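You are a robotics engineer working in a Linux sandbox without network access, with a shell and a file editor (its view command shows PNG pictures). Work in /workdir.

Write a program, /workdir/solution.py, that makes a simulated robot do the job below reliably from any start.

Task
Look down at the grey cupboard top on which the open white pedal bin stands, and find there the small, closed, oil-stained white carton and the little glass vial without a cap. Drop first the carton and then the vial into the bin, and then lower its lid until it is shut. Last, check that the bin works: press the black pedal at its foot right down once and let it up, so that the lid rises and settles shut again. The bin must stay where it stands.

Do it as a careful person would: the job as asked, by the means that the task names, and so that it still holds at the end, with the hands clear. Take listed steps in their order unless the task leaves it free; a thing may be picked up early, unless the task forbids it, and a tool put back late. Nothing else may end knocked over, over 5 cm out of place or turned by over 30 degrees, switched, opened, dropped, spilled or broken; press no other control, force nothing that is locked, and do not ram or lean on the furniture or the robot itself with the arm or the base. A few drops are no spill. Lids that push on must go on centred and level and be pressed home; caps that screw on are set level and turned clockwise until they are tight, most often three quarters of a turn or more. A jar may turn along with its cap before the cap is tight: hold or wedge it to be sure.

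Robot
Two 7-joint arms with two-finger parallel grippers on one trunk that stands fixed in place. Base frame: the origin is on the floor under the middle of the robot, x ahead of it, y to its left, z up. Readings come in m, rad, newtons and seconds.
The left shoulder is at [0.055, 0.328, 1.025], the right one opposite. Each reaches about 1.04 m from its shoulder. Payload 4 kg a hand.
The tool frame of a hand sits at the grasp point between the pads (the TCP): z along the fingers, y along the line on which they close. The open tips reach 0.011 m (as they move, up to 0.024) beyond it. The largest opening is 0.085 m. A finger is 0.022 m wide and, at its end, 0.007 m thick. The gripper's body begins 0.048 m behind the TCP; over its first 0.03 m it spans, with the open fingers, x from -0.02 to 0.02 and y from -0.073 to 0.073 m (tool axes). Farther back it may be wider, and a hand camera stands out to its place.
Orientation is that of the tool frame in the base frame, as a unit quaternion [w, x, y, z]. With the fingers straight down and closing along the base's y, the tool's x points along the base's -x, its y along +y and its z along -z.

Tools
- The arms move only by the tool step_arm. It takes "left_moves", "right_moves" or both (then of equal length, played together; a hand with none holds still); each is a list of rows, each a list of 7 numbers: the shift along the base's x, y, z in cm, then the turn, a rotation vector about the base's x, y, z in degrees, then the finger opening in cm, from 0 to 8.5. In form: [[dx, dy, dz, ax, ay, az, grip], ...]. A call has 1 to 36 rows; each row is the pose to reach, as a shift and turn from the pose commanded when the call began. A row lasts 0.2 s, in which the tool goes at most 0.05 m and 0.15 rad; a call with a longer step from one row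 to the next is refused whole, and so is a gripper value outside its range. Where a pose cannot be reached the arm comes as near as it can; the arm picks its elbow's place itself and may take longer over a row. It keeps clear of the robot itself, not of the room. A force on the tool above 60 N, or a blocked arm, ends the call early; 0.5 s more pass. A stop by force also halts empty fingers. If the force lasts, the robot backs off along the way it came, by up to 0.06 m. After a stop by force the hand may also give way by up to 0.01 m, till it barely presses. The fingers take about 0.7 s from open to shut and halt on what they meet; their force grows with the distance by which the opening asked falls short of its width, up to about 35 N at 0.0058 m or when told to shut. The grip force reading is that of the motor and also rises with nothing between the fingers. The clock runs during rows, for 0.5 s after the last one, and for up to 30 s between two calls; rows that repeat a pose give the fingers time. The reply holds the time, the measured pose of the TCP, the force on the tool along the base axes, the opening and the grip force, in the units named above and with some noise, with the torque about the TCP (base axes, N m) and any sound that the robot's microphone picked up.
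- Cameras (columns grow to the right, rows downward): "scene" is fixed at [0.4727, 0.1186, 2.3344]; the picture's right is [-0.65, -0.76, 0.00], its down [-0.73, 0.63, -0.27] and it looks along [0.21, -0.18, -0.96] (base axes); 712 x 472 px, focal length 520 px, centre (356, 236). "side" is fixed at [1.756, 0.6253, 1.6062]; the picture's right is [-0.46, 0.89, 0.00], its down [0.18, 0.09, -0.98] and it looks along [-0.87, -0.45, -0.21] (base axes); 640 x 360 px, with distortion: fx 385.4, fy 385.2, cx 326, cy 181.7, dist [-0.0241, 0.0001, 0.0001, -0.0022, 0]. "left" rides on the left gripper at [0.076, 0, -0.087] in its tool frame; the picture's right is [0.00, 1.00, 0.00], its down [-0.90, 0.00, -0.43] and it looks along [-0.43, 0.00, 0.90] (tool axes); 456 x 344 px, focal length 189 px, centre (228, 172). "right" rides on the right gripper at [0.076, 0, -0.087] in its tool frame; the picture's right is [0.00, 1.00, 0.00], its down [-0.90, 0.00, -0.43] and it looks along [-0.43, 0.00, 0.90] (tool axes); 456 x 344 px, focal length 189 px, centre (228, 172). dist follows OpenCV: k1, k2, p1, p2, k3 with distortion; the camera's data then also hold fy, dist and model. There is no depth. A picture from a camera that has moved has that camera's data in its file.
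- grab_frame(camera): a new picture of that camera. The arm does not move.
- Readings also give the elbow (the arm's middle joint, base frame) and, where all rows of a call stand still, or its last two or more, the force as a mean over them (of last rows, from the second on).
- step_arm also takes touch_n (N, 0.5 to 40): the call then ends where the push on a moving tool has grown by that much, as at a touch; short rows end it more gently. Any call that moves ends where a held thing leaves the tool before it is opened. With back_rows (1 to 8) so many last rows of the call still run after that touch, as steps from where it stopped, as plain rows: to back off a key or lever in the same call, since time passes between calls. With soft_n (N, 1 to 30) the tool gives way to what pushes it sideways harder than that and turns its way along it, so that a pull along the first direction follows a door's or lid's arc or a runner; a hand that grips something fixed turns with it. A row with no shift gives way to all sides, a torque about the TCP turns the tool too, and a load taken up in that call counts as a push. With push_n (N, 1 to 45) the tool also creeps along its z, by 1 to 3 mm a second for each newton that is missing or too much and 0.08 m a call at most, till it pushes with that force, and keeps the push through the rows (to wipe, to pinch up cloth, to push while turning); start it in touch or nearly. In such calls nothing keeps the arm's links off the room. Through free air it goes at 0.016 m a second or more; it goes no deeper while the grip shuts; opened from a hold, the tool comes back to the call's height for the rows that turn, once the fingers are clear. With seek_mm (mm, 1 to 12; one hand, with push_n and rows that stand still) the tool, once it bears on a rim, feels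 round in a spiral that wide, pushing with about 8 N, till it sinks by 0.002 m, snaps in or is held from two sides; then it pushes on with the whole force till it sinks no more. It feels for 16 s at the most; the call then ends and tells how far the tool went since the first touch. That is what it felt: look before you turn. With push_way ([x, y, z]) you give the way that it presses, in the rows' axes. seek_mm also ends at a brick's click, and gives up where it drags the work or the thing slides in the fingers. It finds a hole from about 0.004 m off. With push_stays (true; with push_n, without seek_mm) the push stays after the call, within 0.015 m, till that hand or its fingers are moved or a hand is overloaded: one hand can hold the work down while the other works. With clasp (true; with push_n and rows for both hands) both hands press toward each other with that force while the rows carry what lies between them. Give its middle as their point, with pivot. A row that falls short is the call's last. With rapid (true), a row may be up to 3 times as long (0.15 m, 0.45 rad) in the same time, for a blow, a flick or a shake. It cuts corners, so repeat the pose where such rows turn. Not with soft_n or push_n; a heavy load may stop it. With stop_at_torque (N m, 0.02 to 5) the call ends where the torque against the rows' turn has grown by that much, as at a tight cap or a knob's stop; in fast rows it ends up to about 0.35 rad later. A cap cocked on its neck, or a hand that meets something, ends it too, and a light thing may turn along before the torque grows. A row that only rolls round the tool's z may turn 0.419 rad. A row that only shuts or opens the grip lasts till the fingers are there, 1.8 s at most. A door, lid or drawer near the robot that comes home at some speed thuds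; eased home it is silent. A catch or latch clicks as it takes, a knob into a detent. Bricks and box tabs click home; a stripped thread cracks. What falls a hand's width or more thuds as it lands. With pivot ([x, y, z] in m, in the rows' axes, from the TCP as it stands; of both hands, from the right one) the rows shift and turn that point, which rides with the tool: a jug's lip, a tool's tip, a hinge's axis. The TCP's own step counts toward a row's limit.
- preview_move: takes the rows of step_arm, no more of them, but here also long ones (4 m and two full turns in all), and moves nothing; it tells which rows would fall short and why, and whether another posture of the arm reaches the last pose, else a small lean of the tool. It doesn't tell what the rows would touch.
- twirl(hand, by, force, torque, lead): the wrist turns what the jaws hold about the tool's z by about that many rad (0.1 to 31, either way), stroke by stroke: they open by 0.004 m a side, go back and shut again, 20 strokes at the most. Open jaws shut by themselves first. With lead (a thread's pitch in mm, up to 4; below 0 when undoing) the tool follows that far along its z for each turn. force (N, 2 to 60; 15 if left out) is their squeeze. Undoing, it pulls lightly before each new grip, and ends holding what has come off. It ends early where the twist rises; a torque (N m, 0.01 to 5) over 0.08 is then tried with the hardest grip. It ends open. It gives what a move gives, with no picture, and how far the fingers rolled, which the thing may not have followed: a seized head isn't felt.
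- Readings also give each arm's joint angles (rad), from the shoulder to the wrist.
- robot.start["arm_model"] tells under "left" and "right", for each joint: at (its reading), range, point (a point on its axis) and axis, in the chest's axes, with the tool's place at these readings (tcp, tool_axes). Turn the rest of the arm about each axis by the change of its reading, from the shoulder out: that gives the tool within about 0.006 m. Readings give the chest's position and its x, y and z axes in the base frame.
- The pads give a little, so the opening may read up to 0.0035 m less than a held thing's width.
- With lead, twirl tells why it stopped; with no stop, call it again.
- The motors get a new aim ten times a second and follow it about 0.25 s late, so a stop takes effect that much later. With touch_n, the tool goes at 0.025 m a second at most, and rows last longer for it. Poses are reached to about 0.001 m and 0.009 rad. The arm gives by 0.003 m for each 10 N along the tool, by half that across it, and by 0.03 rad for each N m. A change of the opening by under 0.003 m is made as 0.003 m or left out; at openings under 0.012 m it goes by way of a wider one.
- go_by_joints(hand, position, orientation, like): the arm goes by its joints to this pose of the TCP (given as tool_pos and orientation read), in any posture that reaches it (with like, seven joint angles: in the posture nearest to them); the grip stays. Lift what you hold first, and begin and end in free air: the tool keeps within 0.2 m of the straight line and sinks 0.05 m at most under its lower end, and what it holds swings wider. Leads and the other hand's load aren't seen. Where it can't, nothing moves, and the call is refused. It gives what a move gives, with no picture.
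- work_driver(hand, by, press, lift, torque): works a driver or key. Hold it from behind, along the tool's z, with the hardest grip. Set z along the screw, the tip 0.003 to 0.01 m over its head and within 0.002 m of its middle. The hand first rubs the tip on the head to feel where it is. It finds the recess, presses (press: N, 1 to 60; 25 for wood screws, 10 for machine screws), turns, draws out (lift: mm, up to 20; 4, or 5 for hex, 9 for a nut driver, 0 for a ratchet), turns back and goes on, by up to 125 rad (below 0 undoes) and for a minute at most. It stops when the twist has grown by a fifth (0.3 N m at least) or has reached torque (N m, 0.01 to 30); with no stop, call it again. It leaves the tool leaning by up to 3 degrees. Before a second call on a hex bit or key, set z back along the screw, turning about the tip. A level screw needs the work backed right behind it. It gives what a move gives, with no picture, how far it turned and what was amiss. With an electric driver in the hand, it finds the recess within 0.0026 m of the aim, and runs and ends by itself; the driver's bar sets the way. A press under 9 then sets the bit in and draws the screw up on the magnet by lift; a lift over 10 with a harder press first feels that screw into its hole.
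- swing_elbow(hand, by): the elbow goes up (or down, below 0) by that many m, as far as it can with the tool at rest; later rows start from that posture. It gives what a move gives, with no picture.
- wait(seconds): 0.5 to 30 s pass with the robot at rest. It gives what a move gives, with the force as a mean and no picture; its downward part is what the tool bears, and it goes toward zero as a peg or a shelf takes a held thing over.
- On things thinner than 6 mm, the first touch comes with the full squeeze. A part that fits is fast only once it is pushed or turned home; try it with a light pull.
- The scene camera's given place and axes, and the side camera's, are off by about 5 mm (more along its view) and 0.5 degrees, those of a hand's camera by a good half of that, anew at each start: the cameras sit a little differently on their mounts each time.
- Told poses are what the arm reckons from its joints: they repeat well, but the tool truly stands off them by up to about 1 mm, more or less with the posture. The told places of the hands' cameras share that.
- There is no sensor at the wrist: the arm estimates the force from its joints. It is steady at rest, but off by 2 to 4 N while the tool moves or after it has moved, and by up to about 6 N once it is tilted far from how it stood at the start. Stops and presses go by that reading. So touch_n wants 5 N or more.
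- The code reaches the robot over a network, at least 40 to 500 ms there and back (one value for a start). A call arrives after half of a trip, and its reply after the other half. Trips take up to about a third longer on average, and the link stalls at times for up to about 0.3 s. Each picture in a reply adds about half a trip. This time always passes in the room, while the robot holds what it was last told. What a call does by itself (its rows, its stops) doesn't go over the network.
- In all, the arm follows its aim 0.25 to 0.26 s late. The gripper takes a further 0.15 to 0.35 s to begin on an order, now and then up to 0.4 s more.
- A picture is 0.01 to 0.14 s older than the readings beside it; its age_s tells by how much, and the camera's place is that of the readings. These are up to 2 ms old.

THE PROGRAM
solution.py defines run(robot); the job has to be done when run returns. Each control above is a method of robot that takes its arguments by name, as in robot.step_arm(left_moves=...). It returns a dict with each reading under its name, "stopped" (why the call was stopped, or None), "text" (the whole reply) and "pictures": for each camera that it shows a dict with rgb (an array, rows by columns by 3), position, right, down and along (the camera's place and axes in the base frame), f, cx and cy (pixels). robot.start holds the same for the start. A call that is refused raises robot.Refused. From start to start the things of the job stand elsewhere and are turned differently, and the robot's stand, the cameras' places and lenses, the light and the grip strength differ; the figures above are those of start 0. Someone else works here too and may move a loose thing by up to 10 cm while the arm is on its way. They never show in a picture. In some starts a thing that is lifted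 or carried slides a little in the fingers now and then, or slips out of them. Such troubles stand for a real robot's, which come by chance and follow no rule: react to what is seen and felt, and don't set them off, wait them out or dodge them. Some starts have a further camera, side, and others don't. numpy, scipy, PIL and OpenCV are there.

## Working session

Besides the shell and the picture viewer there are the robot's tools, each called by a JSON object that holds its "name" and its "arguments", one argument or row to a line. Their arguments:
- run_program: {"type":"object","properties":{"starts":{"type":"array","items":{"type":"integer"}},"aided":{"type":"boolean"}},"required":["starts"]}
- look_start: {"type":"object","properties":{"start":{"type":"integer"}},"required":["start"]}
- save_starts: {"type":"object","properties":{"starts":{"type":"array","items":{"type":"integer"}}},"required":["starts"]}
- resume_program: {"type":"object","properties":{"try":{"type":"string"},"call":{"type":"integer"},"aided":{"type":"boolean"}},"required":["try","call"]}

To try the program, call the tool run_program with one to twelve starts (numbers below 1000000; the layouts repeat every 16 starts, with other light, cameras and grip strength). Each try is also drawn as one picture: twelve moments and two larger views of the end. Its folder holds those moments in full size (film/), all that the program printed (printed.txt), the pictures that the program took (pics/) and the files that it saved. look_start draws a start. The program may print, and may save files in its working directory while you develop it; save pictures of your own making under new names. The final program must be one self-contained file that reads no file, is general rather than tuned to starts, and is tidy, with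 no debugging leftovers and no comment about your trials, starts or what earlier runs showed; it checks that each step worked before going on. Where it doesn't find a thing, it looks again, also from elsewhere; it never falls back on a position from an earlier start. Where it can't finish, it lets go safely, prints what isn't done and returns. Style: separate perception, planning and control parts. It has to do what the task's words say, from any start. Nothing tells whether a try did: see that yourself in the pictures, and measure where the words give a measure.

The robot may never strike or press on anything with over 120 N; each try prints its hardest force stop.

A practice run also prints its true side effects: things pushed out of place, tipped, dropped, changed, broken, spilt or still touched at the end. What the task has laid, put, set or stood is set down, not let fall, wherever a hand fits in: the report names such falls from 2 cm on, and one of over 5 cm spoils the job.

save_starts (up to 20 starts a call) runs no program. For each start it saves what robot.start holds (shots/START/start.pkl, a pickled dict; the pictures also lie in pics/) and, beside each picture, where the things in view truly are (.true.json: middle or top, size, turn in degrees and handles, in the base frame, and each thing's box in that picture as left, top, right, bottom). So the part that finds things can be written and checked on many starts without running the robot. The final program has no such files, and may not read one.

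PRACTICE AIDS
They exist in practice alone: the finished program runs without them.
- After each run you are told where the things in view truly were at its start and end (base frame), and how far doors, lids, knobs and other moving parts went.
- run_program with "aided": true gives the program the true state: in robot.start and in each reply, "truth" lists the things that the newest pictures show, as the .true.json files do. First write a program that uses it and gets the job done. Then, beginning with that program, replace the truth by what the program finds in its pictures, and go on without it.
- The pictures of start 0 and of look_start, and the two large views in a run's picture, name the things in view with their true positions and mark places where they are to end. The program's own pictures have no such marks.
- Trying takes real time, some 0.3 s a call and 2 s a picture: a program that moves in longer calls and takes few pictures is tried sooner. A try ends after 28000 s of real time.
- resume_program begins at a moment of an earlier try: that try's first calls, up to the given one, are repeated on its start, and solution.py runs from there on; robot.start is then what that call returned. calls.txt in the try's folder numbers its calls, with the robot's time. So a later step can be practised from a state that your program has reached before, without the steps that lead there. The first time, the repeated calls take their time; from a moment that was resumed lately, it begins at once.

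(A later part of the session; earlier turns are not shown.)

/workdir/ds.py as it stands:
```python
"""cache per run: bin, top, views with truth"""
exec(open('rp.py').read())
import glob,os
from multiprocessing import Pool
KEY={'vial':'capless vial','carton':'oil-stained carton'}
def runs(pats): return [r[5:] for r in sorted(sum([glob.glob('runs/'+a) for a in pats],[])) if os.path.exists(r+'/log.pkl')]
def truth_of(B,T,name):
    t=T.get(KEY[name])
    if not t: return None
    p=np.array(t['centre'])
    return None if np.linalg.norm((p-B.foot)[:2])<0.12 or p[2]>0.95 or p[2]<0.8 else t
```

```bash
cd /workdir && cat parts/2_planning.py
```

```text
# ---------------------------------------------------------------- planning

CLEAR_SIGHT = unit([-0.22, 0.0, 1.0])       # a line of sight that passes over the fingers
FINGER_BALLS = 8                            # the first balls of the hand's shape
LIMIT_MARGIN = 0.08
CLUTTER_HEIGHTS = (0.10, 0.04)              # of whatever else lies on the cupboard top: ample, and likely
SURROUNDINGS_HEIGHT = 0.27                  # of whatever stands round the cupboard
WANTED_CLEARANCE = 0.035


def tip_reach(opening):
    """How far the fingertips reach beyond the TCP."""
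    return 0.024 - 0.013 * (opening / FULL_OPENING) ** 2


def hand_shape(opening):
    """Balls (x, y, z, radius) that cover hand and wrist in the tool frame, fingers first."""
    half, tip = opening / 2, tip_reach(opening)
    mirrored = [(0.005, half + 0.004, tip - 0.006, 0.007), (-0.005, half + 0.004, tip - 0.006, 0.007),
                (0, half + 0.005, tip - 0.022, 0.012), (0, half + 0.009, tip - 0.042, 0.017),
                (0, 0.03 + half * 0.65, tip - 0.064, 0.021), (0, 0.043 + half * 0.3, -0.076, 0.021),
                (0.01, 0.008 + half * 0.55, -0.046, 0.011), (-0.01, 0.008 + half * 0.55, -0.046, 0.011),
                (0.055, 0.028, -0.155, 0.028)]
    single = [(0, 0, -0.072, 0.026), (0, 0, -0.097, 0.041), (0, 0, -0.135, 0.045), (0.078, 0, -0.096, 0.027),
              (-0.045, 0, -0.102, 0.025), (0, 0, -0.18, 0.05), (0, 0, -0.225, 0.052), (0, 0, -0.27, 0.06)]
    return np.array([(x, s * y, z, r) for x, y, z, r in mirrored for s in (1, -1)] + single)


def lowest_tip(orientation, opening):
    """The lowest corner of the fingertips, from the TCP, while they shut from this opening."""
    corners = np.array([(x * FINGER_WIDTH / 2, y * (w / 2 + FINGER_THICKNESS), tip_reach(w))
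                        for x, y, w in product((1, -1), (1, -1), (0, opening / 2, opening))]) @ orientation.T
    return corners[corners[:, 2] < corners[:, 2].min() + 1e-4].mean(0)


class Arm:
    """Kinematics of one arm, for many postures (rows of joint angles) at once."""

    def __init__(self, model, chest):
        self.zero = np.array(model["at"])
        self.low, self.high = np.array(model["range"]).T
        self.points, self.axes = np.array(model["point"]) + chest, unit(model["axis"])
        self.tcp = np.array(model["tcp"]) + chest
        self.orientation = tool_frame(model["tool_axes"][2], model["tool_axes"][1])
        self.shoulder = self.points[1]
        self.crosses = [np.cross(np.eye(3), axis) for axis in self.axes]

    def forward(self, q):
        """Position and orientation of the TCP, and a point and the axis of each joint."""
        rot, shift = np.tile(np.eye(3), (len(q), 1, 1)), np.zeros((len(q), 3))
        points, axes = [], []
        for point, axis, cross, angle in zip(self.points, self.axes, self.crosses, (q - self.zero).T):
            points.append(rot @ point + shift)
            axes.append(rot @ axis)
            angle = angle[:, None, None]
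            rot = rot @ (np.eye(3) + np.sin(angle) * cross + (1 - np.cos(angle)) * (cross @ cross))
            shift = points[-1] - rot @ point
        return rot @ self.tcp + shift, rot @ self.orientation, np.stack(points, 1), np.stack(axes, 1)

    def solve(self, position, orientation, q, rounds):
        """Follow to the poses with least joint motion, as the arm does; tell which are reached well."""
        for done in range(rounds + 1):
            at, rot, points, axes = self.forward(q)
            error = np.hstack([position - at, 0.3 * turn_between(rot, orientation)])
            if done == rounds:
                break
            jacobian = np.concatenate([np.cross(axes, at[:, None] - points), 0.3 * axes], 2)
            normal = np.swapaxes(jacobian, 1, 2) @ jacobian + 1e-4 * np.eye(6)
            step = (jacobian @ np.linalg.solve(normal, error[..., None]))[..., 0]
            step *= 0.4 / np.maximum(np.abs(step).max(1, keepdims=True), 0.4)
            q = np.clip(q + step, self.low, self.high)
        within = ((q > self.low + LIMIT_MARGIN) & (q < self.high - LIMIT_MARGIN)).all(1)
        return q, within & (q[:, 3] > 0.3) & (np.linalg.norm(error, axis=1) < 0.003)

    def seeds(self, present, toward):
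        """Postures to start a search from: the present one, and elbow-up ones that face a point."""
        first = np.sign(self.axes[0, 2]) * azimuth_of(toward - self.shoulder)
        facing = [(first + swing, 0.5, swing, 1.4, 0, 1.0, roll)
                  for swing, roll in product((-0.7, 0, 0.7), (-2.2, 0, 2.2))]
        return np.vstack([present, facing])

    def balls(self, q, opening):
        """Centres and radii of balls that cover the hand and the arm's links."""
        at, rot, points, _ = self.forward(q)
        hand = hand_shape(opening)
        links = [points[:, a] + share * (points[:, b] - points[:, a])
                 for a, b, shares in ((1, 3, (0.4, 0.6, 0.8, 1)), (3, 5, (0.2, 0.4, 0.6, 0.8, 1)))
                 for share in shares]
        centres = np.concatenate([at[:, None] + hand[:, :3] @ np.swapaxes(rot, 1, 2), np.stack(links, 1)], 1)
        return centres, np.concatenate([hand[:, 3], np.full(len(links), 0.068)])


@dataclass(frozen=True)
class Room:
    """What a moving arm has to keep clear of."""
    bin: Bin
    top: TopMap             # None until it is mapped
    other_arm: tuple        # centres and radii
    opening: float = FULL_OPENING
    touches: tuple = ()     # what the fingers may touch: "top", "lid", "wall", "pedal"
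    clutter_height: float = CLUTTER_HEIGHTS[0]

    def clearance(self, centres, radii):
        """The least gap for each set of balls; the small ones, which move exactly, count it twice."""
        height = centres[..., 2] - self.bin.foot[2]
        to_clutter, to_surroundings = np.inf, np.maximum(0.55 - np.linalg.norm(centres[..., :2], axis=-1), 0)
        if self.top:
            to_clutter = self.top.at(self.top.to_clutter, centres)
            to_surroundings = np.maximum(to_surroundings, 0.2 - self.top.at(self.top.beyond, centres))
        distances = {
            "top": height,
            "clutter": np.hypot(to_clutter, np.maximum(height - self.clutter_height, 0)),
            "surroundings": np.hypot(to_surroundings, np.maximum(height - SURROUNDINGS_HEIGHT, 0)),
            "wall": self.bin.wall_distance(centres),
            "lid": self.bin.lid_distance(centres),
            "pedal": self.bin.pedal_distance(centres),
            "mast": np.linalg.norm(centres[..., :2] - HEAD[:2], axis=-1) - 0.07,
            "head": np.linalg.norm(centres - HEAD, axis=-1) - 0.13,
        }
        for name in self.touches:
            distances[name][:, :FINGER_BALLS] = np.inf
        others, other_radii = self.other_arm
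        squares = (centres ** 2).sum(-1)[..., None] - 2 * centres @ others.T + (others ** 2).sum(-1)
        distances["arm"] = (np.sqrt(np.maximum(squares, 0)) - other_radii).min(-1) - 0.02
        gaps = np.minimum.reduce(list(distances.values())) - radii
        return (gaps * np.where(radii < 0.04, 2, 1)).min(1)


def tightness(clearance):
    """Cost of passing with this clearance."""
    return np.where(clearance > 0, 3 * np.maximum(1 - clearance / WANTED_CLEARANCE, 0) ** 2, np.inf)


@dataclass
class Plan:
    """Tool poses to pass through in straight legs, and the arm's posture at the first and last."""
    poses: list
    cost: float = 0.0
    hand: str = None
    first: np.ndarray = None
    last: np.ndarray = None


def follow(arm, q, paths, rooms, load=None):
    """Play equally long lists of poses from postures q, with one room for each leg.

    load gives balls (x, y, z, radius) in the tool frame for each path.
    Returns the last postures and the costs, which are infinite where a path fails.
    """
    positions = np.array([[p for p, _ in path] for path in paths])
    orientations = np.array([[r for _, r in path] for path in paths])
    q, cost = q.copy(), np.zeros(len(q))
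    for leg, room in enumerate(rooms):
        shift = positions[:, leg + 1] - positions[:, leg]
        turn = turn_between(orientations[:, leg], orientations[:, leg + 1])
        steps = int(1 + max(np.linalg.norm(shift, axis=1).max() / 0.04, np.linalg.norm(turn, axis=1).max() / 0.25))
        for share in np.arange(1, steps + 1) / steps:
            alive = np.flatnonzero(np.isfinite(cost))
            if not len(alive):
                return q, cost
            at = positions[alive, leg] + share * shift[alive]
            rot = turned(share * turn[alive]) @ orientations[alive, leg]
            moved, reached = arm.solve(at, rot, q[alive], 2)
            reached &= np.abs(moved - q[alive]).max(1) < 0.45
            centres, radii = arm.balls(moved, room.opening)
            if load is not None:
                held = at[:, None] + load[alive, :, :3] @ np.swapaxes(rot, 1, 2)
                centres, radii = np.concatenate([centres, held], 1), np.concatenate([radii, load[0, :, 3]])
            strain = np.maximum(0.7 - moved[:, 3], 0) * 3
            here = np.where(reached, tightness(room.clearance(centres, radii)) + strain, np.inf)
            q[alive], cost[alive] = moved, np.maximum(cost[alive], here)
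    return q, cost


def feasible(arm, hand, present, plans, rooms):
    """The plans that this arm can follow, each in every posture that serves, cheapest first."""
    if not plans:
        return []
    seeds = arm.seeds(present, np.mean([plan.poses[0][0] for plan in plans], 0))
    plans = [plan for plan in plans
             if all(np.linalg.norm(p - 0.31 * r[:, 2] - arm.shoulder) < 0.73 for p, r in plan.poses)]
    if not plans:
        return []
    q = np.tile(seeds, (len(plans), 1))
    plans = [plan for plan in plans for _ in seeds]
    q, reached = arm.solve(np.array([plan.poses[0][0] for plan in plans]),
                           np.array([plan.poses[0][1] for plan in plans]), q, 16)
    cost = tightness(replace(rooms[0], touches=()).clearance(*arm.balls(q, rooms[0].opening)))
    elbow = arm.forward(q)[2][:, 3, 2] - arm.shoulder[2]
    cost += 4 * np.maximum(0.25 - elbow, 0) + 0.15 * np.linalg.norm(q - present, axis=1)
    keep = np.flatnonzero(reached & np.isfinite(cost) & (elbow > 0.05))
    if not len(keep):
        return []
    last, on_the_way = follow(arm, q[keep], [plans[i].poses for i in keep], rooms[:len(plans[0].poses) - 1])
    found = [replace(plans[i], hand=hand, first=q[i], last=end, cost=plans[i].cost + cost[i] + more)
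             for i, end, more in zip(keep, last, on_the_way) if np.isfinite(more)]
    return sorted(found, key=lambda plan: plan.cost)


def joint_route(arm, room, start, goal, rng):
    """Postures that lead from start to goal through free air, or None."""
    def leg_costs(a, b):
        shares = np.linspace(0, 1, 24)[:, None, None]
        centres, radii = arm.balls((a + shares * (b - a)).reshape(-1, 7), room.opening)
        gaps = room.clearance(centres, radii).reshape(len(shares), -1)
        travel = np.linalg.norm(np.diff(centres[:, 0].reshape(len(shares), -1, 3), axis=0), axis=2).sum(0)
        return tightness(gaps.min(0) - slack) + 2 * travel + 0.2 * np.linalg.norm(b - a, axis=-1)

    at_ends = room.clearance(*arm.balls(np.array([start, goal]), room.opening)).min()
    slack = min(0.015, at_ends - 0.003)
    for spread in (0.35, 0.6, 0.9):
        vias = start + rng.uniform(0.15, 0.85, (200, 1)) * (goal - start) + rng.normal(0, spread, (200, 7))
        vias = np.clip(vias, arm.low + 2 * LIMIT_MARGIN, arm.high - 2 * LIMIT_MARGIN)
        vias[0] = (start + goal) / 2
        costs = leg_costs(start, vias) + leg_costs(vias, goal)
        costs[1:] += 0.5
        best = np.argmin(costs)
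        if np.isfinite(costs[best]):
            corners = [start, goal] if best == 0 else [start, vias[best], goal]
            return [q for a, b in zip(corners, corners[1:]) for q in nearly_straight(arm, a, b)]
    return None


def nearly_straight(arm, a, b):
    """Split a joint move into pieces over which the tool keeps near a straight line."""
    path = arm.forward(a + np.linspace(0, 1, 9)[:, None] * (b - a))[0]
    if np.linalg.norm(path - np.linspace(path[0], path[-1], 9), axis=1).max() < 0.04:
        return [b]
    return nearly_straight(arm, a, (a + b) / 2) + nearly_straight(arm, (a + b) / 2, b)


def look_plans(arm, bin_, target, distances, slants):
    """Poses from which the hand camera sees a point, from one of the distances and slants."""
    plans = []
    ahead = azimuth_of(target - arm.shoulder)
    round_it = target + 0.04 * circle(8)
    round_it = round_it[np.linalg.norm((round_it - bin_.foot)[:, :2], axis=1) > BIN_RADIUS + 0.01]
    for (far, distance), (steep, slant), swing, flip in product(
            enumerate(distances), enumerate(slants), np.array([0, -25, 25, -50, 50, -80, 80]) * DEG, (1, -1)):
        rot = leaning(ahead + swing, slant + flip * np.arcsin(CLEAR_SIGHT[0]), flip)
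        eye = target - distance * rot @ CLEAR_SIGHT
        if not bin_.hides(eye, round_it).any():
            plans.append(Plan([(eye - rot @ CAMERA_IN_TOOL, rot)], 0.5 * (far + steep) + 0.5 * abs(swing)))
    return plans


def park_plans(arm):
    """Poses beside the robot, out of the other arm's way."""
    side = np.sign(arm.shoulder[1])
    return [Plan([(arm.shoulder + 0.36 * level(side * swing) + 0.3 * UP,
                   leaning(side * swing, 25 * DEG, flip))], abs(swing - 35 * DEG))
            for swing, flip in product(np.array([35, 20, 55]) * DEG, (1, -1))]


def grip_opening(thing):
    return min(thing.size[1] + 0.036, FULL_OPENING)


def grip_pose(thing, orientation, short):
    """The TCP's pose for gripping a thing low down, so far short of its middle, the tips just clear of the top."""
    gap = max(0.004, thing.size[2] - 0.034)
    position = thing.foot - 0.009 * orientation[:, 2] - short
    position[2] = thing.foot[2] + gap - lowest_tip(orientation, grip_opening(thing))[2]
    return position, orientation


def backed_off(pose, distance):
    return pose[0] - distance * pose[1][:, 2], pose[1]


def raised(pose, height):
    return pose[0] + height * UP, pose[1]


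def yaw_change(thing, seen):
    period = np.pi if thing.size[0] > 1.2 * thing.size[1] else np.pi / 2
    return 0.0 if thing.round else wrapped(seen.yaw - thing.yaw, period)


def stands_as(thing, seen):
    """Whether a thing is seen so near to where it was that a plan for it still serves."""
    return (seen.size == thing.size and np.linalg.norm(seen.foot - thing.foot) < 0.015
            and abs(yaw_change(thing, seen)) < 15 * DEG)


def following(pose, thing, seen):
    """A pose that was planned for a thing, moved along with it."""
    rot = turned(yaw_change(thing, seen) * UP)
    return seen.foot + rot @ (pose[0] - thing.foot), rot @ pose[1]


HOVER, NEAR, LIFT = 0.14, 0.06, 0.12        # from the grip
BESIDE, OVER_RIM = 0.23, 0.09               # from the bin's axis, and from its mouth


def grip_plans(arm, bin_, thing, cramped):
    """Ways to come down on a thing, grip it across its middle and lift it; where cramped, by its near end."""
    if thing.round:
        ways = azimuth_of(thing.foot - arm.shoulder) + np.arange(-90, 91, 22.5) * DEG
    else:
        lengthwise = cramped and thing.size[0] < grip_opening(thing) - 0.015
        ways = thing.yaw + np.arange(0, 360, 90 if lengthwise else 180) * DEG
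    leans = np.array([0, -10, 10, -20, 20, -32, 32] if thing.name == "carton" else [0]) * DEG
    short = cramped * max(0.009, 0.28 * thing.size[0])
    lift = LIFT * UP + cramped * 0.03 * unit(thing.foot - bin_.foot)
    plans = []
    for way, tilt, lean, flip in product(ways, np.array([0, 12, 24, 36, 48, 60]) * DEG, leans, (1, -1)):
        grip = grip_pose(thing, turned(lean * level(way)) @ leaning(way, tilt, flip), short * level(way))
        hover = backed_off(grip, HOVER)
        if not bin_.hides(hover[0] + hover[1] @ CAMERA_IN_TOOL, thing.foot[None]).any():
            plans.append(Plan([hover, backed_off(grip, NEAR), grip, (grip[0] + lift, grip[1])],
                              1.2 * tilt ** 2 + 6 * abs(lean) + 2 * cramped))
    return plans


def load_shape(thing, grip):
    """Balls (x, y, z, radius) that cover a gripped thing, in the tool frame."""
    axis = UP if thing.size[2] > thing.size[0] else level(thing.yaw)
    thin, _, long = sorted(thing.size)
    centres = thing.middle + np.outer((-1, 0, 1), axis) * (long - thin) / 2
    return np.column_stack([(centres - grip[0]) @ grip[1], np.full(3, 0.8 * thin)])


def with_carry(arm, room, thing, grips):
    """Extend grip plans by the way up, best straight up, then over the bin's rim and down into its mouth."""
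    bin_ = room.bin
    ahead = azimuth_of(bin_.foot - arm.shoulder)
    from_bin, out = azimuth_of(thing.foot - bin_.foot), max(np.linalg.norm(thing.foot - bin_.foot), BESIDE)
    round_by = 30 * DEG * np.sign(wrapped(ahead + np.pi - from_bin))
    offsets = [out * level(from_bin)] + [BESIDE * level(from_bin + steps * round_by) for steps in range(3)]
    carries = []
    for offset, swing, tilt, flip, depth in product(
            offsets, np.array([0, -35, 35]) * DEG, np.array([35, 50, 65]) * DEG, (1, -1), (0.04, 0.0, -0.04)):
        rot = leaning(ahead + swing, tilt, flip)
        release = bin_.mouth + 0.01 * bin_.front - depth * UP
        beside, above = bin_.mouth + offset + OVER_RIM * UP, release + (depth + OVER_RIM) * UP
        sideways = np.linalg.norm(offset - offsets[0])
        over_edge = max(room.top.at(room.top.beyond, beside) + 0.05, 0)
        carries.append(Plan([(beside, rot), (above, rot), (release, rot)],
                            6 * sideways + 0.5 * tilt - 15 * depth + 10 * over_edge))
    pairs = [(grip, carry) for grip in grips for carry in carries
             if np.linalg.norm(turn_between(grip.poses[-1][1], carry.poses[0][1])) < 130 * DEG]
    if not pairs:
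        return []
    last, costs = follow(arm, np.array([grip.last for grip, _ in pairs]),
                         [grip.poses[-1:] + carry.poses for grip, carry in pairs], [room] * 3,
                         np.array([load_shape(thing, grip.poses[2]) for grip, _ in pairs]))
    best = {}
    for (grip, carry), end, cost in zip(pairs, last, costs):
        cost += grip.cost + carry.cost + 0.1 * np.linalg.norm(end - grip.last)
        if np.isfinite(cost) and (id(grip) not in best or cost < best[id(grip)].cost):
            best[id(grip)] = replace(grip, poses=grip.poses + carry.poses, last=end, cost=cost)
    return list(best.values())


FORK_OPENING = 0.07
FORK_ANGLES = np.array([94, 86, 78, 70, 62, 54, 46, 38, 30, 23, 16, 10, 5, 0]) * DEG
FORK_PACES = ((slice(1, 12), 0.012), (slice(12, 14), 0.004), (slice(14, 16), 0.0015), (slice(16, 17), 0.02))


def fork_poses(bin_, side, rim_angle, slant, skew, end_slant, end_skew, flip):
    """Take the lid's edge between the open fingers and bring it down, ending under its tab.

    The upper finger pulls the lid over its balance and the lower one then bears it. The fork comes
    from one side, rim_angle away from the tab, and slides round to the tab on the way down. slant
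    turns the tool from the hinge's direction toward the hinge, skew out of the lid's plane.
    """
    poses = []
    for angle in np.minimum(FORK_ANGLES, bin_.lid):
        early = np.clip((angle - 23 * DEG) / (57 * DEG), 0, 1)
        pulling = np.clip((angle - 30 * DEG) / (24 * DEG), 0, 1)
        on_lid = np.clip((angle - 16 * DEG) / (14 * DEG), 0, 1)
        middle, outward, normal = bin_.lid_frame(angle)
        slanted, skewed = end_slant + early * (slant - end_slant), end_skew + early * (skew - end_skew)
        in_plane = -side * np.cos(slanted) * bin_.across - np.sin(slanted) * outward
        rot = tool_frame(np.cos(skewed) * in_plane + np.sin(skewed) * normal, flip * normal)
        upward = flip * rot[:, 1]
        radial = np.cos(early * rim_angle) * outward + side * np.sin(early * rim_angle) * bin_.across
        under_lid = BIN_RADIUS - 0.02 - pulling * max(FORK_OPENING * upward @ radial, 0)
        under_tab = BIN_RADIUS + 0.005 + FINGER_WIDTH / 2 * np.cos(slanted)
        lower_tip = middle + (under_tab + on_lid * (under_lid - under_tab)) * radial - 0.024 * pulling * normal
        poses.append((lower_tip + FORK_OPENING / 2 * upward - tip_reach(FORK_OPENING) * rot[:, 2], rot))
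    free = raised(poses[-1], -0.018)
    return [backed_off(poses[0], 0.1)] + poses + [free, backed_off(free, 0.09)]


def lid_plans(bin_):
    plans = []
    for side, rim_angle, slant, skew, end_slant, end_skew, flip in product(
            (1, -1), (90, 65), (0, 25, -20), (0, 15, 30), (35, 55, 80), (12, 22), (1, -1)):
        angles = np.array([rim_angle, slant, skew, end_slant, end_skew]) * DEG
        plans.append(Plan(fork_poses(bin_, side, *angles, flip), 3 * abs(angles[2])))
    return plans


def lid_rooms(room):
    angles = [*np.minimum(FORK_ANGLES, room.bin.lid), 0, 0]
    return [replace(room, bin=replace(room.bin, lid=angle), opening=FORK_OPENING, touches=("lid", "wall"))
            for angle in angles]


PEDAL_GAP = 0.012
PEDAL_SHARES = (0.25, 0.5, 0.75, 1)         # of its travel, at which the rising lid is checked against the arm


def pedal_plans(bin_):
    """Ways to set the shut fingertips just over the pedal and push it straight down."""
    plans = []
    for swing, tilt, flip in product(np.arange(-75, 76, 25) * DEG, np.arange(15, 66, 10) * DEG, (1, -1)):
        rot = leaning(bin_.heading + np.pi + swing, tilt, flip)
        over = bin_.pedal + 0.004 * bin_.front + PEDAL_GAP * UP - lowest_tip(rot, 0), rot
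        down = [raised(over, -PEDAL_GAP - share * PEDAL_TRAVEL) for share in PEDAL_SHARES]
        plans.append(Plan([backed_off(over, 0.12), over] + down, 1.5 * tilt + 0.5 * abs(swing)))
    return plans


def pedal_rooms(room):
    return [replace(room, bin=replace(room.bin, lid=share * 70 * DEG), opening=0, touches=("pedal", "top"))
            for share in (0, *PEDAL_SHARES)]
```

```bash
cd /workdir && cat parts/3_control.py parts/4_job.py
```

```text
# ---------------------------------------------------------------- control

REFUSED = "the call was refused"
STILL = np.zeros(3), np.zeros(3)
CARTON_OPENINGS = np.linspace(0.05, 0.032, 7)       # a sudden or a full squeeze can crush the carton


class Body:
    """The robot's arms, cameras and microphone. Its moves return why they were stopped, or None."""

    def __init__(self, robot):
        self.robot, self.state = robot, robot.start
        chest = np.array(robot.start["chest position"])
        self.arms = {hand: Arm(robot.start["arm_model"][hand], chest) for hand in HANDS}
        self.openings = dict.fromkeys(HANDS, FULL_OPENING)
        self.fixed_cameras = [name for name in ("scene", "side") if name in robot.start["pictures"]]
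        self.camera_offsets = {name: np.zeros(3) for name in (*HANDS, *self.fixed_cameras)}
        self.thuds = 0

    def call(self, control, **arguments):
        try:
            self.state = control(**arguments)
        except self.robot.Refused:
            return REFUSED
        self.thuds += "thud" in str(self.state.get("heard"))
        return self.state["stopped"]

    def pose(self, hand):
        w, x, y, z = self.state[f"{hand}_orientation"]
        return np.array(self.state[f"{hand}_tool_pos"]), Rotation.from_quat([x, y, z, w]).as_matrix()

    def posture(self, hand):
        return np.array(self.state[f"{hand}_joint angles"])

    def force(self, hand):
        return np.array(self.state[f"{hand}_contact_force"])

    def grips(self, hand):
        return self.state[f"{hand}_width"] > 0.008 and self.state[f"{hand}_grasp_force"] > 1.5

    def balls(self, hand):
        centres, radii = self.arms[hand].balls(self.posture(hand)[None], self.openings[hand])
        return centres[0], radii

    def view(self, camera):
        """A new picture. The offset of a hand's camera is kept in the tool frame, that of a fixed one in the base's."""
        picture = self.robot.grab_frame(camera=camera)["pictures"][camera]
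        offset = self.camera_offsets[camera]
        return make_view(picture, [self.balls(hand) for hand in HANDS if hand != camera], camera in HANDS,
                         self.pose(camera)[1] @ offset if camera in HANDS else offset)

    def fixed_views(self):
        return [self.view(camera) for camera in self.fixed_cameras]

    def wait(self, seconds):
        self.call(self.robot.wait, seconds=seconds)

    def play(self, hand, rows, **options):
        """Send rows of (shift, turn)."""
        moves = [[*map(float, 100 * shift), *map(float, turn / DEG), float(100 * self.openings[hand])]
                 for shift, turn in rows]
        return self.call(self.robot.step_arm, **{f"{hand}_moves": moves}, **options)

    def move(self, hand, poses, pace=0.03, **options):
        """Pass through poses in straight legs, pace metres a row."""
        path = [self.pose(hand)]
        for position, orientation in poses:
            at, rot = path[-1]
            turn = turn_between(rot, orientation)
            steps = int(1 + max(np.linalg.norm(position - at), 0.28 * np.linalg.norm(turn)) / pace)
            path += [(at + share * (position - at), turned(share * turn) @ rot)
                     for share in np.arange(1, steps + 1) / steps]
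        path = path[1:] + path[-1:]
        while path:
            at, rot = self.pose(hand)
            rows = [(p - at, turn_between(rot, r)) for p, r in path[:36]]
            too_far = [i for i, (_, turn) in enumerate(rows) if np.linalg.norm(turn) > 150 * DEG]
            count = min(too_far, default=len(rows))
            stopped = self.play(hand, rows[:count], **options)
            if stopped:
                return stopped
            if np.linalg.norm(self.pose(hand)[0] - path[count - 1][0]) > 0.012:
                return "the arm fell short"
            path = path[count:]
        return None

    def lift(self, hand, height, pace, **options):
        """Go straight up (or down) from the commanded pose, which a pressing tool stands short of."""
        heights = np.linspace(0, height, int(np.ceil(abs(height) / pace)) + 1)[1:]
        return self.play(hand, [(z * UP, np.zeros(3)) for z in heights], **options)

    def travel(self, hand, route, goal):
        """Go by the joints through the postures of a route, to end at the goal pose."""
        positions, orientations = self.arms[hand].forward(np.array(route))[:2]
        poses = list(zip(positions, orientations))[:-1] + [goal]
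        for posture, (position, orientation) in zip(route, poses):
            x, y, z, w = Rotation.from_matrix(orientation).as_quat().tolist()
            stopped = self.call(self.robot.go_by_joints, hand=hand, position=position.tolist(),
                                orientation=[w, x, y, z], like=posture.tolist())
            if stopped:
                return stopped
        return None

    def set_fingers(self, hand, opening):
        if opening != self.openings[hand]:
            self.openings[hand] = opening
            self.play(hand, [STILL] * 3)

    def squeeze(self, hand, thing):
        """Shut on the vial, or close step by step on the carton; tell whether it is held."""
        for opening in CARTON_OPENINGS if thing.name == "carton" else [0.0]:
            self.set_fingers(hand, opening)
        return self.grips(hand)

    def press_pedal(self, hand):
        """Push down from just over the pedal until it is felt to bottom; return the depth ordered, and if it did."""
        height, unloaded, depth = self.pose(hand)[0][2], self.force(hand)[2], 0.0
        for step in (PEDAL_GAP + PEDAL_TRAVEL, *[0.004] * 6):
            stopped = self.lift(hand, -step, 0.003, touch_n=30)
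            reached = height - self.pose(hand)[0][2]
            depth = reached if stopped else depth + step
            if stopped or self.force(hand)[2] - unloaded > 17:
                return depth, abs(reached - PEDAL_GAP - PEDAL_TRAVEL) < 0.008
        return depth, False

    def release_pedal(self, hand, depth):
        """Let the pedal up, slowest where the lid comes home."""
        for until, pace in ((0.026, 0.002), (0.019, 0.0005), (0.0105, 0.00025), (0.0, 0.002)):
            if depth > until:
                self.lift(hand, depth - until, pace)
                depth = until


# ---------------------------------------------------------------- the job

LIKELY, SURE, STILL_THERE = 0.4, 0.5, 0.15      # scores of a thing: worth a look, found, found where expected


def times_among(thing, others):
    return sum(np.linalg.norm(thing.foot - other.foot) < 0.015 for other in others)


class Job:
    def __init__(self, robot):
        self.body = Body(robot)
        self.rng = np.random.default_rng(0)
        self.bin = self.top = None
        self.overviews = []
        self.parked = {}        # the balls of each arm in its parking place
        self.at_work = None     # the hand that is away from there

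    # ------------------------------------------------------------ getting about

    def room(self, hand, **changes):
        other = HANDS[1 - HANDS.index(hand)]
        return Room(self.bin, self.top, self.parked.get(other) or self.body.balls(other), **changes)

    def options(self, hand, plans, rooms):
        return feasible(self.body.arms[hand], hand, self.body.posture(hand), plans, rooms)

    def begin(self, plans):
        """Bring an open hand to the first pose of the best plan that it can get to; return that plan, or None."""
        for plan in sorted(plans, key=lambda plan: plan.cost)[:12]:
            hand = plan.hand
            if self.at_work not in (None, hand):
                self.park(self.at_work)
            route = joint_route(self.body.arms[hand], self.room(hand), self.body.posture(hand), plan.first, self.rng)
            if route is None:
                continue
            self.at_work = hand
            stopped = self.body.travel(hand, route, plan.poses[0])
            if not stopped:
                self.body.set_fingers(hand, FULL_OPENING)
                return plan
            if stopped != REFUSED:
                raise Trouble(f"the {hand} arm was stopped on its way ({stopped})")
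        return None

    def begin_work(self, what, make_plans):
        """Begin the best plan of either hand, for the bin where it is then seen to stand."""
        for _ in range(3):
            for clutter_height in CLUTTER_HEIGHTS:
                plan = self.begin([plan for hand in HANDS
                                   for plan in make_plans(hand, self.room(hand, clutter_height=clutter_height))])
                if plan:
                    break
            else:
                raise Trouble(f"there is no free way to the {what}")
            if not has_moved(self.body.fixed_views(), self.bin):
                return plan
            self.survey()
        raise Trouble("the bin does not stay in place")

    def park(self, hand):
        if not self.begin(self.options(hand, park_plans(self.body.arms[hand]), [self.room(hand)])):
            raise Trouble(f"there is no free way back for the {hand} arm")
        self.parked[hand], self.at_work = self.body.balls(hand), None

    def clear_hands(self):
        if self.at_work:
            self.park(self.at_work)

    def look(self, target, distances, slants, hands=HANDS):
        """A hand camera's view of a point, from one of the distances and slants (degrees), or None."""
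        plan = self.begin([plan for hand in hands for plan in self.options(
            hand, look_plans(self.body.arms[hand], self.bin, target, distances, np.array(slants) * DEG),
            [self.room(hand)])])
        return plan and self.body.view(plan.hand)

    # ------------------------------------------------------------ the bin and the cupboard top

    def survey(self):
        """Find the bin, measure it from near, set the cameras right and map the top."""
        body, lid = self.body, self.bin.lid if self.bin else LID_OPEN
        self.bin = find_bin([body.view(hand) for hand in HANDS] + body.fixed_views(), lid)
        self.clear_hands()
        for hand in HANDS:
            if hand not in self.parked:
                self.park(hand)
        for slants in ((50, 60), (40, 30), (25, 60)):
            self.overviews = self.views_round_bin("left", 1, slants) + self.views_round_bin("right", -1, slants)
            self.clear_hands()
            fixed = body.fixed_views()
            if self.overviews:
                self.bin, score = fit_bin(self.overviews, self.bin, 0.001)
                if score > 0.27:
                    break
            self.bin = find_bin(self.overviews + fixed, lid)
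        else:
            raise Trouble("the bin was not found")
        offsets = [fixed_camera_offset(view, self.bin) for view in fixed]
        for camera, offset in zip(body.fixed_cameras, offsets):
            body.camera_offsets[camera] += offset
        self.top = TopMap(self.bin, [fixed[0].shifted(offsets[0])] + self.overviews)

    def views_round_bin(self, hand, side, slants):
        """Views of the bin and of the top on one side of it, by which the hand's camera is also set right."""
        body, foot = self.body, self.bin.foot
        sights = [(body.view(hand), body.pose(hand))]
        for aim in ((foot + 0.19 * UP, (0.46, 0.5, 0.42), slants),
                    (foot + 0.28 * level(azimuth_of(foot) + side * np.pi / 2), (0.5, 0.56), (20, 30, 40))):
            view = self.look(*aim, [hand])
            if view:
                sights.append((view, body.pose(hand)))
        offset = hand_camera_offset(sights)
        body.camera_offsets[hand] += offset
        return [view.shifted(rot @ offset) for view, (_, rot) in sights[1:]]

    def shows_in_bin(self, name):
        view = self.look(self.bin.foot + 0.03 * UP, (0.5, 0.55), (5, 12, 20))
        return bool(view) and lies_in_bin(view, self.bin, name)

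    def measure_lid(self):
        """Take over the lid's angle from the fixed cameras, or else from a hand's."""
        angle = lid_angle(self.body.fixed_views(), self.bin)
        if angle is None:
            view = self.look(self.bin.mouth, (0.45, 0.5), (45, 35))
            angle = view and lid_angle([view], self.bin)
        if angle is None:
            raise Trouble("the lid cannot be seen")
        self.bin = replace(self.bin, lid=angle)

    # ------------------------------------------------------------ the carton and the vial

    def dispose(self, name):
        """Drop a thing into the bin, taking it up anew where it is moved, missed or lost."""
        thing, fell_at_bin, misses = None, False, []
        for _ in range(9):
            thing = self.locate(name, thing, [missed for missed in misses if times_among(missed, misses) > 2])
            if thing is None:
                if fell_at_bin or self.shows_in_bin(name):
                    return
                raise Trouble(f"the {name} was not found")
            plan = self.begin_work(name, lambda hand, room: self.pick_plans(hand, room, thing))
            grip = self.pick_up(plan, thing, trusted=times_among(thing, misses) > 0)
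            if grip is None:
                misses.append(thing)
                continue
            thuds = self.body.thuds
            released, fell_at_bin = self.carry(plan, thing, grip)
            if fell_at_bin and (self.shows_in_bin(name) or released and self.body.thuds > thuds):
                return
        raise Trouble(f"the {name} could not be brought into the bin")

    def locate(self, name, last, phantoms):
        """The thing as a hand's camera shows it from near, or None: likely places first, then the whole top."""
        views = [self.body.view("scene")] + ([] if last else self.overviews)
        likely = [entry for view in views for entry in find_things(name, self.top, self.top.read(view), LIKELY)]
        first = ([last] if last else []) + [thing for thing, _ in sorted(likely, key=lambda entry: -entry[1])[:4]]
        for slants, sure in (((15, 30, 45), SURE), ((35, 45, 20), LIKELY)):
            spots, visited = [thing.foot for thing in first] + self.top.spots(), []
            while spots and len(visited) < 20:
                spot = spots.pop(0)
                if any(np.linalg.norm(spot - other) < 0.05 for other in visited):
                    continue
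                visited.append(spot)
                view = self.look(spot + 0.02 * UP, (0.28, 0.35, 0.45), slants)
                reading = view and self.top.read(view)
                found = find_things(name, self.top, reading, LIKELY) if view else []
                found = [entry for entry in found if not times_among(entry[0], phantoms)]
                if found and found[0][1] >= sure and np.linalg.norm(found[0][0].foot - spot) < 0.08:
                    self.top.renew(reading, found[0][0])
                    return found[0][0]
                spots = [thing.foot for thing, _ in found[:2]] + spots
        return None

    def pick_plans(self, hand, room, thing):
        arm, narrow = self.body.arms[hand], replace(room, opening=grip_opening(thing))
        rooms, plans = [room] + [replace(narrow, touches=("top",))] * 2, []
        for cramped in (False, True):
            grips = self.options(hand, grip_plans(arm, self.bin, thing, cramped), rooms)
            plans += with_carry(arm, narrow, thing, grips[:40])
            if any(plan.cost < 4 for plan in plans):
                break
        return plans

    def pick_up(self, plan, thing, trusted):
        """Close in on the thing, keeping it in view, and grip it; return the pose of the grip, or None.

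        A thing is trusted where it has been found twice in the same place: it need not be made out again.
        """
        body, hand = self.body, plan.hand
        hover, _, grip = plan.poses[:3]
        for distance in (HOVER, NEAR):
            if distance < HOVER and body.move(hand, [backed_off(grip, distance)]):
                break
            found = find_things(thing.name, self.top, self.top.read(body.view(hand)), STILL_THERE)
            seen = [other for other, _ in found if np.linalg.norm(other.foot - thing.foot) < 0.12]
            if seen and stands_as(thing, seen[0]):
                grip = following(plan.poses[2], thing, seen[0])
            elif not trusted:
                break
        else:
            body.set_fingers(hand, grip_opening(thing))
            body.move(hand, [backed_off(grip, NEAR - 0.015), grip], touch_n=10)
            if np.linalg.norm(body.pose(hand)[0] - grip[0]) < 0.006 and body.squeeze(hand, thing):
                return grip
            body.set_fingers(hand, grip_opening(thing))
        body.move(hand, [hover])
        return None

    def carry(self, plan, thing, grip):
        """Take the gripped thing into the bin's mouth and let go.

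        Tell whether it was held all the way, and whether it left the hand over the bin.
        """
        body, hand = self.body, plan.hand
        way = plan.poses[3:]
        for leg, pose in enumerate(way):
            stopped = body.move(hand, [pose])
            held = body.grips(hand)
            if stopped or not held:
                break
        off_centre = np.linalg.norm((body.pose(hand)[0] - self.bin.mouth)[:2])
        if held and off_centre > 0.04:
            body.move(hand, way[:leg][::-1] + [raised(grip, 0.03)])
            body.move(hand, [grip], touch_n=8)
            body.set_fingers(hand, grip_opening(thing))
            body.move(hand, plan.poses[:1])
            return False, False
        body.set_fingers(hand, grip_opening(thing))
        body.move(hand, [way[min(leg, 2)]])
        body.wait(1 if held else 4)
        return held, off_centre < BIN_RADIUS + 0.02

    # ------------------------------------------------------------ the lid and the pedal

    def shut_lid(self):
        body = self.body
        for _ in range(3):
            plan = self.begin_work("lid", lambda hand, room: self.options(hand, lid_plans(self.bin), lid_rooms(room)))
            body.set_fingers(plan.hand, FORK_OPENING)
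            for legs, pace in FORK_PACES:
                if body.move(plan.hand, plan.poses[legs], pace):
                    body.move(plan.hand, [backed_off(body.pose(plan.hand), 0.09)])
                    break
            self.bin = replace(self.bin, lid=lid_angle(body.fixed_views(), self.bin) or 0.0)
            self.clear_hands()
            self.measure_lid()
            if self.bin.lid == 0:
                return
        raise Trouble("the lid stays open")

    def try_pedal(self):
        """Press the pedal once; a second time only where the first missed it and the lid did not stir."""
        body = self.body
        for _ in range(2):
            plan = self.begin_work("pedal", lambda hand, room: self.options(hand, pedal_plans(self.bin), pedal_rooms(room)))
            hand, (away, over) = plan.hand, plan.poses[:2]
            body.set_fingers(hand, 0.0)
            bottomed, lid = False, 0.0
            if not body.move(hand, [over], touch_n=12):
                depth, bottomed = body.press_pedal(hand)
                lid = lid_angle(body.fixed_views(), self.bin)
                body.release_pedal(hand, depth)
            body.move(hand, [away])
            self.clear_hands()
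            if bottomed or lid != 0:
                break
            self.survey()
        if not bottomed:
            raise Trouble("the pedal was not felt to go right down")
        if lid == 0:
            raise Trouble("the lid did not rise")
        self.measure_lid()
        if self.bin.lid != 0:
            self.shut_lid()
            raise Trouble("the lid did not settle shut by itself")


def run(robot):
    job = Job(robot)
    steps = {"find the bin": job.survey,
             "drop the carton into it": lambda: job.dispose("carton"),
             "drop the vial into it": lambda: job.dispose("vial"),
             "lower its lid": job.shut_lid,
             "check its pedal": job.try_pedal,
             "clear the hands": job.clear_hands}
    try:
        for name, step in list(steps.items()):
            step()
            del steps[name]
        print("The job is done.")
    except Trouble as trouble:
        print(f"Stopped, as {trouble}. Not done: {', '.join(steps)}.")
        with suppress(Trouble):
            job.clear_hands()
```

```bash
cd /workdir && sed -n 168,222p parts/1_perception.py; cat tail.py drop2.py; cat t22.py; cat rp.py
```

```text
def bin_outline(lid):
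    return np.vstack([body_outline(lid > 0), pedal_outline(), lid_outline(lid)])


def fit_bin(views, guess, finest):
    """The bin that stands near a guess, at whatever heading, and its support."""
    place, _ = fitted(views, body_outline(guess.lid > 0), guess.pose, (1, 1, 1, 0), (0.024, 0.012, 0.006), CLEAR_EDGE)
    outline, poses = bin_outline(guess.lid), place + np.outer(np.arange(0, 360, 3) * DEG, (0, 0, 0, 1))
    totals = sum(edge_strengths(view, outline, poses, 0.008, CLEAR_EDGE)[0].sum(1) for view in views)
    pose, score = fitted(views, outline, poses[totals.argmax()], (1, 1, 1, 6), np.geomspace(0.008, finest, 4), CLEAR_EDGE)
    return replace(guess, foot=pose[:3], heading=wrapped(pose[3])), score


def find_bin(views, lid):
    """The bin to a few centimetres, sought wherever the arms reach."""
    places = np.array(list(product(np.arange(0.3, 1.05, 0.02), np.arange(-0.8, 0.8, 0.02), CUPBOARD_SIZE[2:], [0])))
    scores = support(views, body_outline(lid > 0), places, 0.02, 2 * CLEAR_EDGE)
    found = []
    for _ in range(3):
        place = places[scores.argmax()]
        scores[np.linalg.norm(places - place, axis=1) < 0.08] = -1
        found.append(fit_bin(views, Bin(place[:3], 0.0, lid), 0.006))
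    return max(found, key=lambda entry: entry[1])[0]


def fixed_camera_offset(view, bin_):
    """The shift of a fixed camera that brings the bin in its picture to where it is known to stand."""
    pose, score = fitted([view], bin_outline(bin_.lid), bin_.pose, (1, 1, 1, 0), (0.024, 0.012, 0.006, 0.003), CLEAR_EDGE)
    return (bin_.foot - pose[:3]) * (score > 0.25)


def has_moved(views, bin_):
    """Whether the views show the bin clearly away from where it is held to stand."""
    outline = body_outline(False)
    poses = bin_.pose + np.array(list(product(*[np.arange(-0.12, 0.121, 0.006)] * 2, [0], [0])))
    scores = support(views, outline, poses, 0.005, CLEAR_EDGE)
    here = np.linalg.norm(poses - bin_.pose, axis=1) < 0.013
    return scores.max() > max(1.5 * scores[here].max(), 0.2)


def lid_angle(views, bin_):
    """0 where white covers the black mouth, else the raised lid's angle; None where the mouth is out of view."""
    ring = circle(24)
    mouth = bin_.mouth + np.linspace(0.2, 0.8, 5)[:, None, None] * BIN_RADIUS * ring
    round_foot = bin_.foot + (BIN_RADIUS + np.linspace(0.03, 0.09, 5))[:, None, None] * ring
    black = []
    for view in views:
        beside = view.shows(round_foot) & ~bin_.hides(view.eye, round_foot)
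        if beside.any() and unit(view.eye - bin_.mouth)[2] > 0.5:
            grey_top = np.median(view.sample(view.grey, round_foot)[beside])
            black += list(view.sample(view.grey, mouth)[view.shows(mouth)] < grey_top - 0.35)
    if len(black) < 40:
        return None
    if np.mean(black) < 0.1:
        return 0.0


# ---- DEV
import pickle,time
QUIET=False
np.set_printoptions(precision=3,suppress=True,linewidth=200)
class Spy:
    def __init__(s,r): s.r=r; s.start=r.start; s.Refused=r.Refused; s.log=[]
    def __getattr__(s,n):
        def f(**k):
            try: x=getattr(s.r,n)(**k)
            except s.Refused as e: print('  refused',n,str(e)[:80]); s.log.append((n,k,None)); raise
            s.log.append((n,k,x))
            if n!='grab_frame' and (x.get('stopped') or x.get('heard')): (x.get('stopped') or 'crack' in x['heard'] or not QUIET) and print('[%d%s %s]'%(len(s.log),' '+x['stopped'][11:60] if x.get('stopped') else '',x.get('heard') or ''),end=' ')
            return x
        return f
def _t(x): return None if x is None else '%.3f %.3f %.0f%s'%(*x.foot[:2],x.yaw/DEG,'' if x.size in (CARTON_SIZE,VIAL_SIZE) else ' ALT')
_find=find_things; SC=[]
def find_things(name,top,reading,least):
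    r=_find(name,top,reading,0.1); SC.append('/'.join('%.2f'%s for _,s in r[:3]) or '-'); return [e for e in r if e[1]>=least]
def _wrap(cls,n,f):
    o=getattr(cls,n)
    def g(s,*a,**k):
        r=o(s,*a,**k); f(s,r,*a); return r
    setattr(cls,n,g)
def _sc():
    r=' '.join(SC); SC.clear(); return r
_n=lambda s:'#%d'%len(s.body.robot.log)
def _p(*a): print(*a,end='; ')
def _last():
    r=SC[-1] if SC else ''; n=len(SC); SC.clear(); return '%s(%d)'%(r.split('/')[0],n)
_wrap(Job,'survey',lambda s,r:_p('bin %.3f %.3f %.3f %.1f'%(*s.bin.foot,s.bin.heading/DEG)))
_wrap(Job,'locate',lambda s,r,n,*l:_p(_n(s),n,_t(r),_last()))
_wrap(Job,'begin_work',lambda s,r,w,m:_p(_n(s),w[0],r.hand[0],'%.1f'%r.cost))
_wrap(Job,'pick_up',lambda s,r,p,t:_p('grip' if r else 'NOGRIP',' '.join(x.split('/')[0] for x in SC),SC.clear() or '','%.1fN'%s.body.state[p.hand+'_grasp_force']))
_wrap(Job,'carry',lambda s,r,*a:r[0] or _p('LOST',bool(r[1])))
_wrap(Job,'shows_in_bin',lambda s,r,n:r or _p('unseen'))
def _slim(x): return x and dict(x,pictures={c:{k:v for k,v in p.items() if k!='rgb'} for c,p in (x.get('pictures') or {}).items()})
_run=run
def run(robot):
    spy=Spy(robot)
    try: _run(spy)
    finally:
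        if type(robot).__name__!='Replay': pickle.dump((_slim(robot.start),[(n,k,_slim(x)) for n,k,x in spy.log]),open('log.pkl','wb'))
DROPS={'carton':3,'vial':2}
_carry=Job.carry
def _truth(s,name):
    key={'vial':'capless vial','carton':'oil-stained carton'}[name]
    for n,k,x in s.body.robot.log[::-1][:40]:
        for t in (x or {}).get('truth',[]):
            if t['name']==key: return '%.3f %.3f %.3f y%.0f t%.0f r%.3f'%(*t['centre'],t['yaw'],t.get('tilt',0),np.linalg.norm((t['centre']-s.bin.foot)[:2]))
def _drop(s,plan,thing,grip):
    if not DROPS[thing.name]: return _carry(s,plan,thing,grip)
    DROPS[thing.name]-=1; b=s.body; h=plan.hand
    rng=np.random.default_rng(int(abs(thing.foot[1])*1e6)); u=rng.uniform(-1,1.2)
    a,e,f=plan.poses[3:6]
    if b.move(h,[a]) or not b.grips(h): _p('LOST-LIFT'); b.set_fingers(h,grip_opening(thing)); b.wait(4); return False,False
    if u>0:
        d=e[0]-f[0]; r=np.linalg.norm(d); rr=r+min(u,1)*(0.145-r); st=b.move(h,[e,(f[0]+d*rr/r,e[1])]); print('\nDROP r%.2f'%rr,end=' ')
    else: st=b.move(h,[(a[0]-u*(e[0]-a[0]),turned(-u*turn_between(a[1],e[1]))@a[1])]); print('\nDROP up%.2f'%-u,end=' ')
    b.set_fingers(h,grip_opening(thing)); b.move(h,[e]); b.wait(4)
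    return False,False
Job.carry=_drop
_wrap(Job,'locate',lambda s,r,n,*l:_p('T',_truth(s,n)))
_disp=Job.dispose
def _d(s,name):
    if DROPS[name]:
        try: _disp(s,name); _p('OK')
        except Trouble as e: _p('TROUBLE',e)
    if name=='vial': raise SystemError
Job.dispose=_d
_r2=run
def run(robot):
    try: _r2(robot)
    except SystemError: pass
QUIET=True
exec(open('ds.py').read())
import time
name=sys.argv[1]
def one(r):
    B,top,V,sv=views_of(r); out=[]; seen=[]
    for i,c,v,T,now in sv[-8:]+V:
        if c=='side' or (c=='scene' and i<sv[-2][0]): continue
        t=truth_of(B,T,name); p=np.array(t['centre']) if t else np.zeros(3)
        if any(np.linalg.norm(v.eye-e)<0.01 and np.linalg.norm(p-q)<0.01 for e,q in seen): continue
        seen.append((v.eye,p)); rd=top.read(v); t0=time.time(); F=find_things(name,top,rd,0.05); dt=time.time()-t0
        vis=t is not None and top.at(rd.seen,v.along_sight(p,B.foot[2]))
        h=0.05 if name=='vial' else 0.13
        out.append(dict(tag=r[9:]+'#%d'%i,t=t,vis=vis,dist=np.linalg.norm(p-v.eye),dt=dt,im=crop(v,p,h,120) if vis else None,F=[(g,s,np.linalg.norm((g.foot-p)[:2]),np.linalg.norm(g.foot-v.eye),crop(v,g.middle,h,120)) for g,s in F]))
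    return out
with Pool(2) as P: W=sum(P.map(one,runs(sys.argv[2:]),1),[])
print('time',np.percentile([w['dt'] for w in W],[50,90,100]).round(1))
R=0.03 if name=='vial' else 0.02; far=0.04 if name=='vial' else 0.11; sheet=[]
for w in W:
    w['b']=next((f for f in w['F'] if f[2]<R),None); w['ly']=bool(w['t']) and 45<w['t'].get('tilt',0)<135
for kind,sel in (('near',lambda d:d<0.42),('far',lambda d:0.42<=d<0.8),('scene',lambda d:d>=0.8)):
    fp=sorted([(f[1],w['tag'],f[4]) for w in W for f in w['F'] if f[2]>far and sel(f[3])],key=lambda x:-x[0]); o=''
    if kind!='scene': sheet+=[label(x[2],'%s %d'%(x[1],x[0]*100)) for x in fp[:12]]
    for ly in (False,True):
        w=[x for x in W if x['vis'] and sel(x['dist']) and x['ly']==ly]; g=[x['b'] for x in w if x['b']]
        if g: o+=' | %s %d/%d %s wrong %d e%s'%('UL'[ly],len(g),len(w),np.percentile([f[1] for f in g],[0,10,25,50]).round(2),sum((f[0].size==VIAL_SIZE)==ly for f in g) if name=='vial' else 0,(1000*np.percentile([f[2] for f in g],[50,90,100])).round(0))
    print(kind,'FP',np.array([x[0] for x in fp])[[0,1,2,5,10]].round(2),o)
T=sorted([w for w in W if w['vis'] and w['dist']<0.42],key=lambda w:w['b'][1] if w['b'] else 0)
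tile(sheet+[label(w['im'],'%s %d'%(w['tag'],100*(w['b'][1] if w['b'] else 0))) for w in T[:24]],12,'v/a.png',120,120)
"""replay a run offline with the current parts; collects (call index, camera, view, truth) and the job"""
import sys,io,contextlib,pickle
from replay import *
from logs import tile,label
for f in ('0_head','1_perception','2_planning','3_control','4_job'): exec(compile(open(f'parts/{f}.py').read(),f,'exec'))
np.set_printoptions(precision=3,suppress=True,linewidth=200)
def rgb(v): return np.clip(np.exp(v.colour)-25,0,255).astype(np.uint8)
def views_of(run):
    """all views after the survey, made with the survey's calibration"""
    R=Replay(run); job=Job(R)
    import os
    c=f'runs/{run}/cache.pkl'
    if os.path.exists(c): job.bin,job.body.camera_offsets,n=pickle.load(open(c,'rb'))
    else:
        job.survey(); n=R.i; pickle.dump((job.bin,job.body.camera_offsets,n),open(c,'wb'))
    b=job.body; b.state=R.start; out=[]; T={t['name']:t for t in R.start.get('truth',[])}
    aided=bool(T)
    if not aided:
        from tr import truth
        T=truth(int(run.split('start')[1])%16)
    for i,(m,k,x) in enumerate(R.calls):
        if x is None: continue
        if not aided and m=='step_arm':
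            g=(k.get('left_moves') or k.get('right_moves'))[0][6]
            if g<4.0: T={a:b for a,b in T.items() if a!=('oil-stained carton' if g>0 else 'capless vial')}
        now={t['name']:t for t in x.get('truth',[])}; T={**T,**now}
        if m=='grab_frame':
            R.i=i; out.append((i+1,k['camera'],b.view(k['camera']),T,now))
        else: b.state=x
    sv=[o for o in out if o[0]<=n]
    hands=[o[2] for o in sv[4 if len(b.fixed_cameras)==2 else 3:] if o[1] in HANDS]
    top=TopMap(job.bin,[[o[2] for o in sv if o[1]=='scene'][-1]]+hands[1:3]+hands[4:6])
    return job.bin,top,[o for o in out if o[0]>n],sv
def crop(v,p,half=0.05,size=150):
    u=v.project(p); r=half/v.pixel_size(p); s=size/(2*r)
    return cv2.warpAffine(rgb(v),np.array([[s,0,size/2-s*u[0]],[0,s,size/2-s*u[1]]]),(size,size),flags=cv2.INTER_CUBIC)
```

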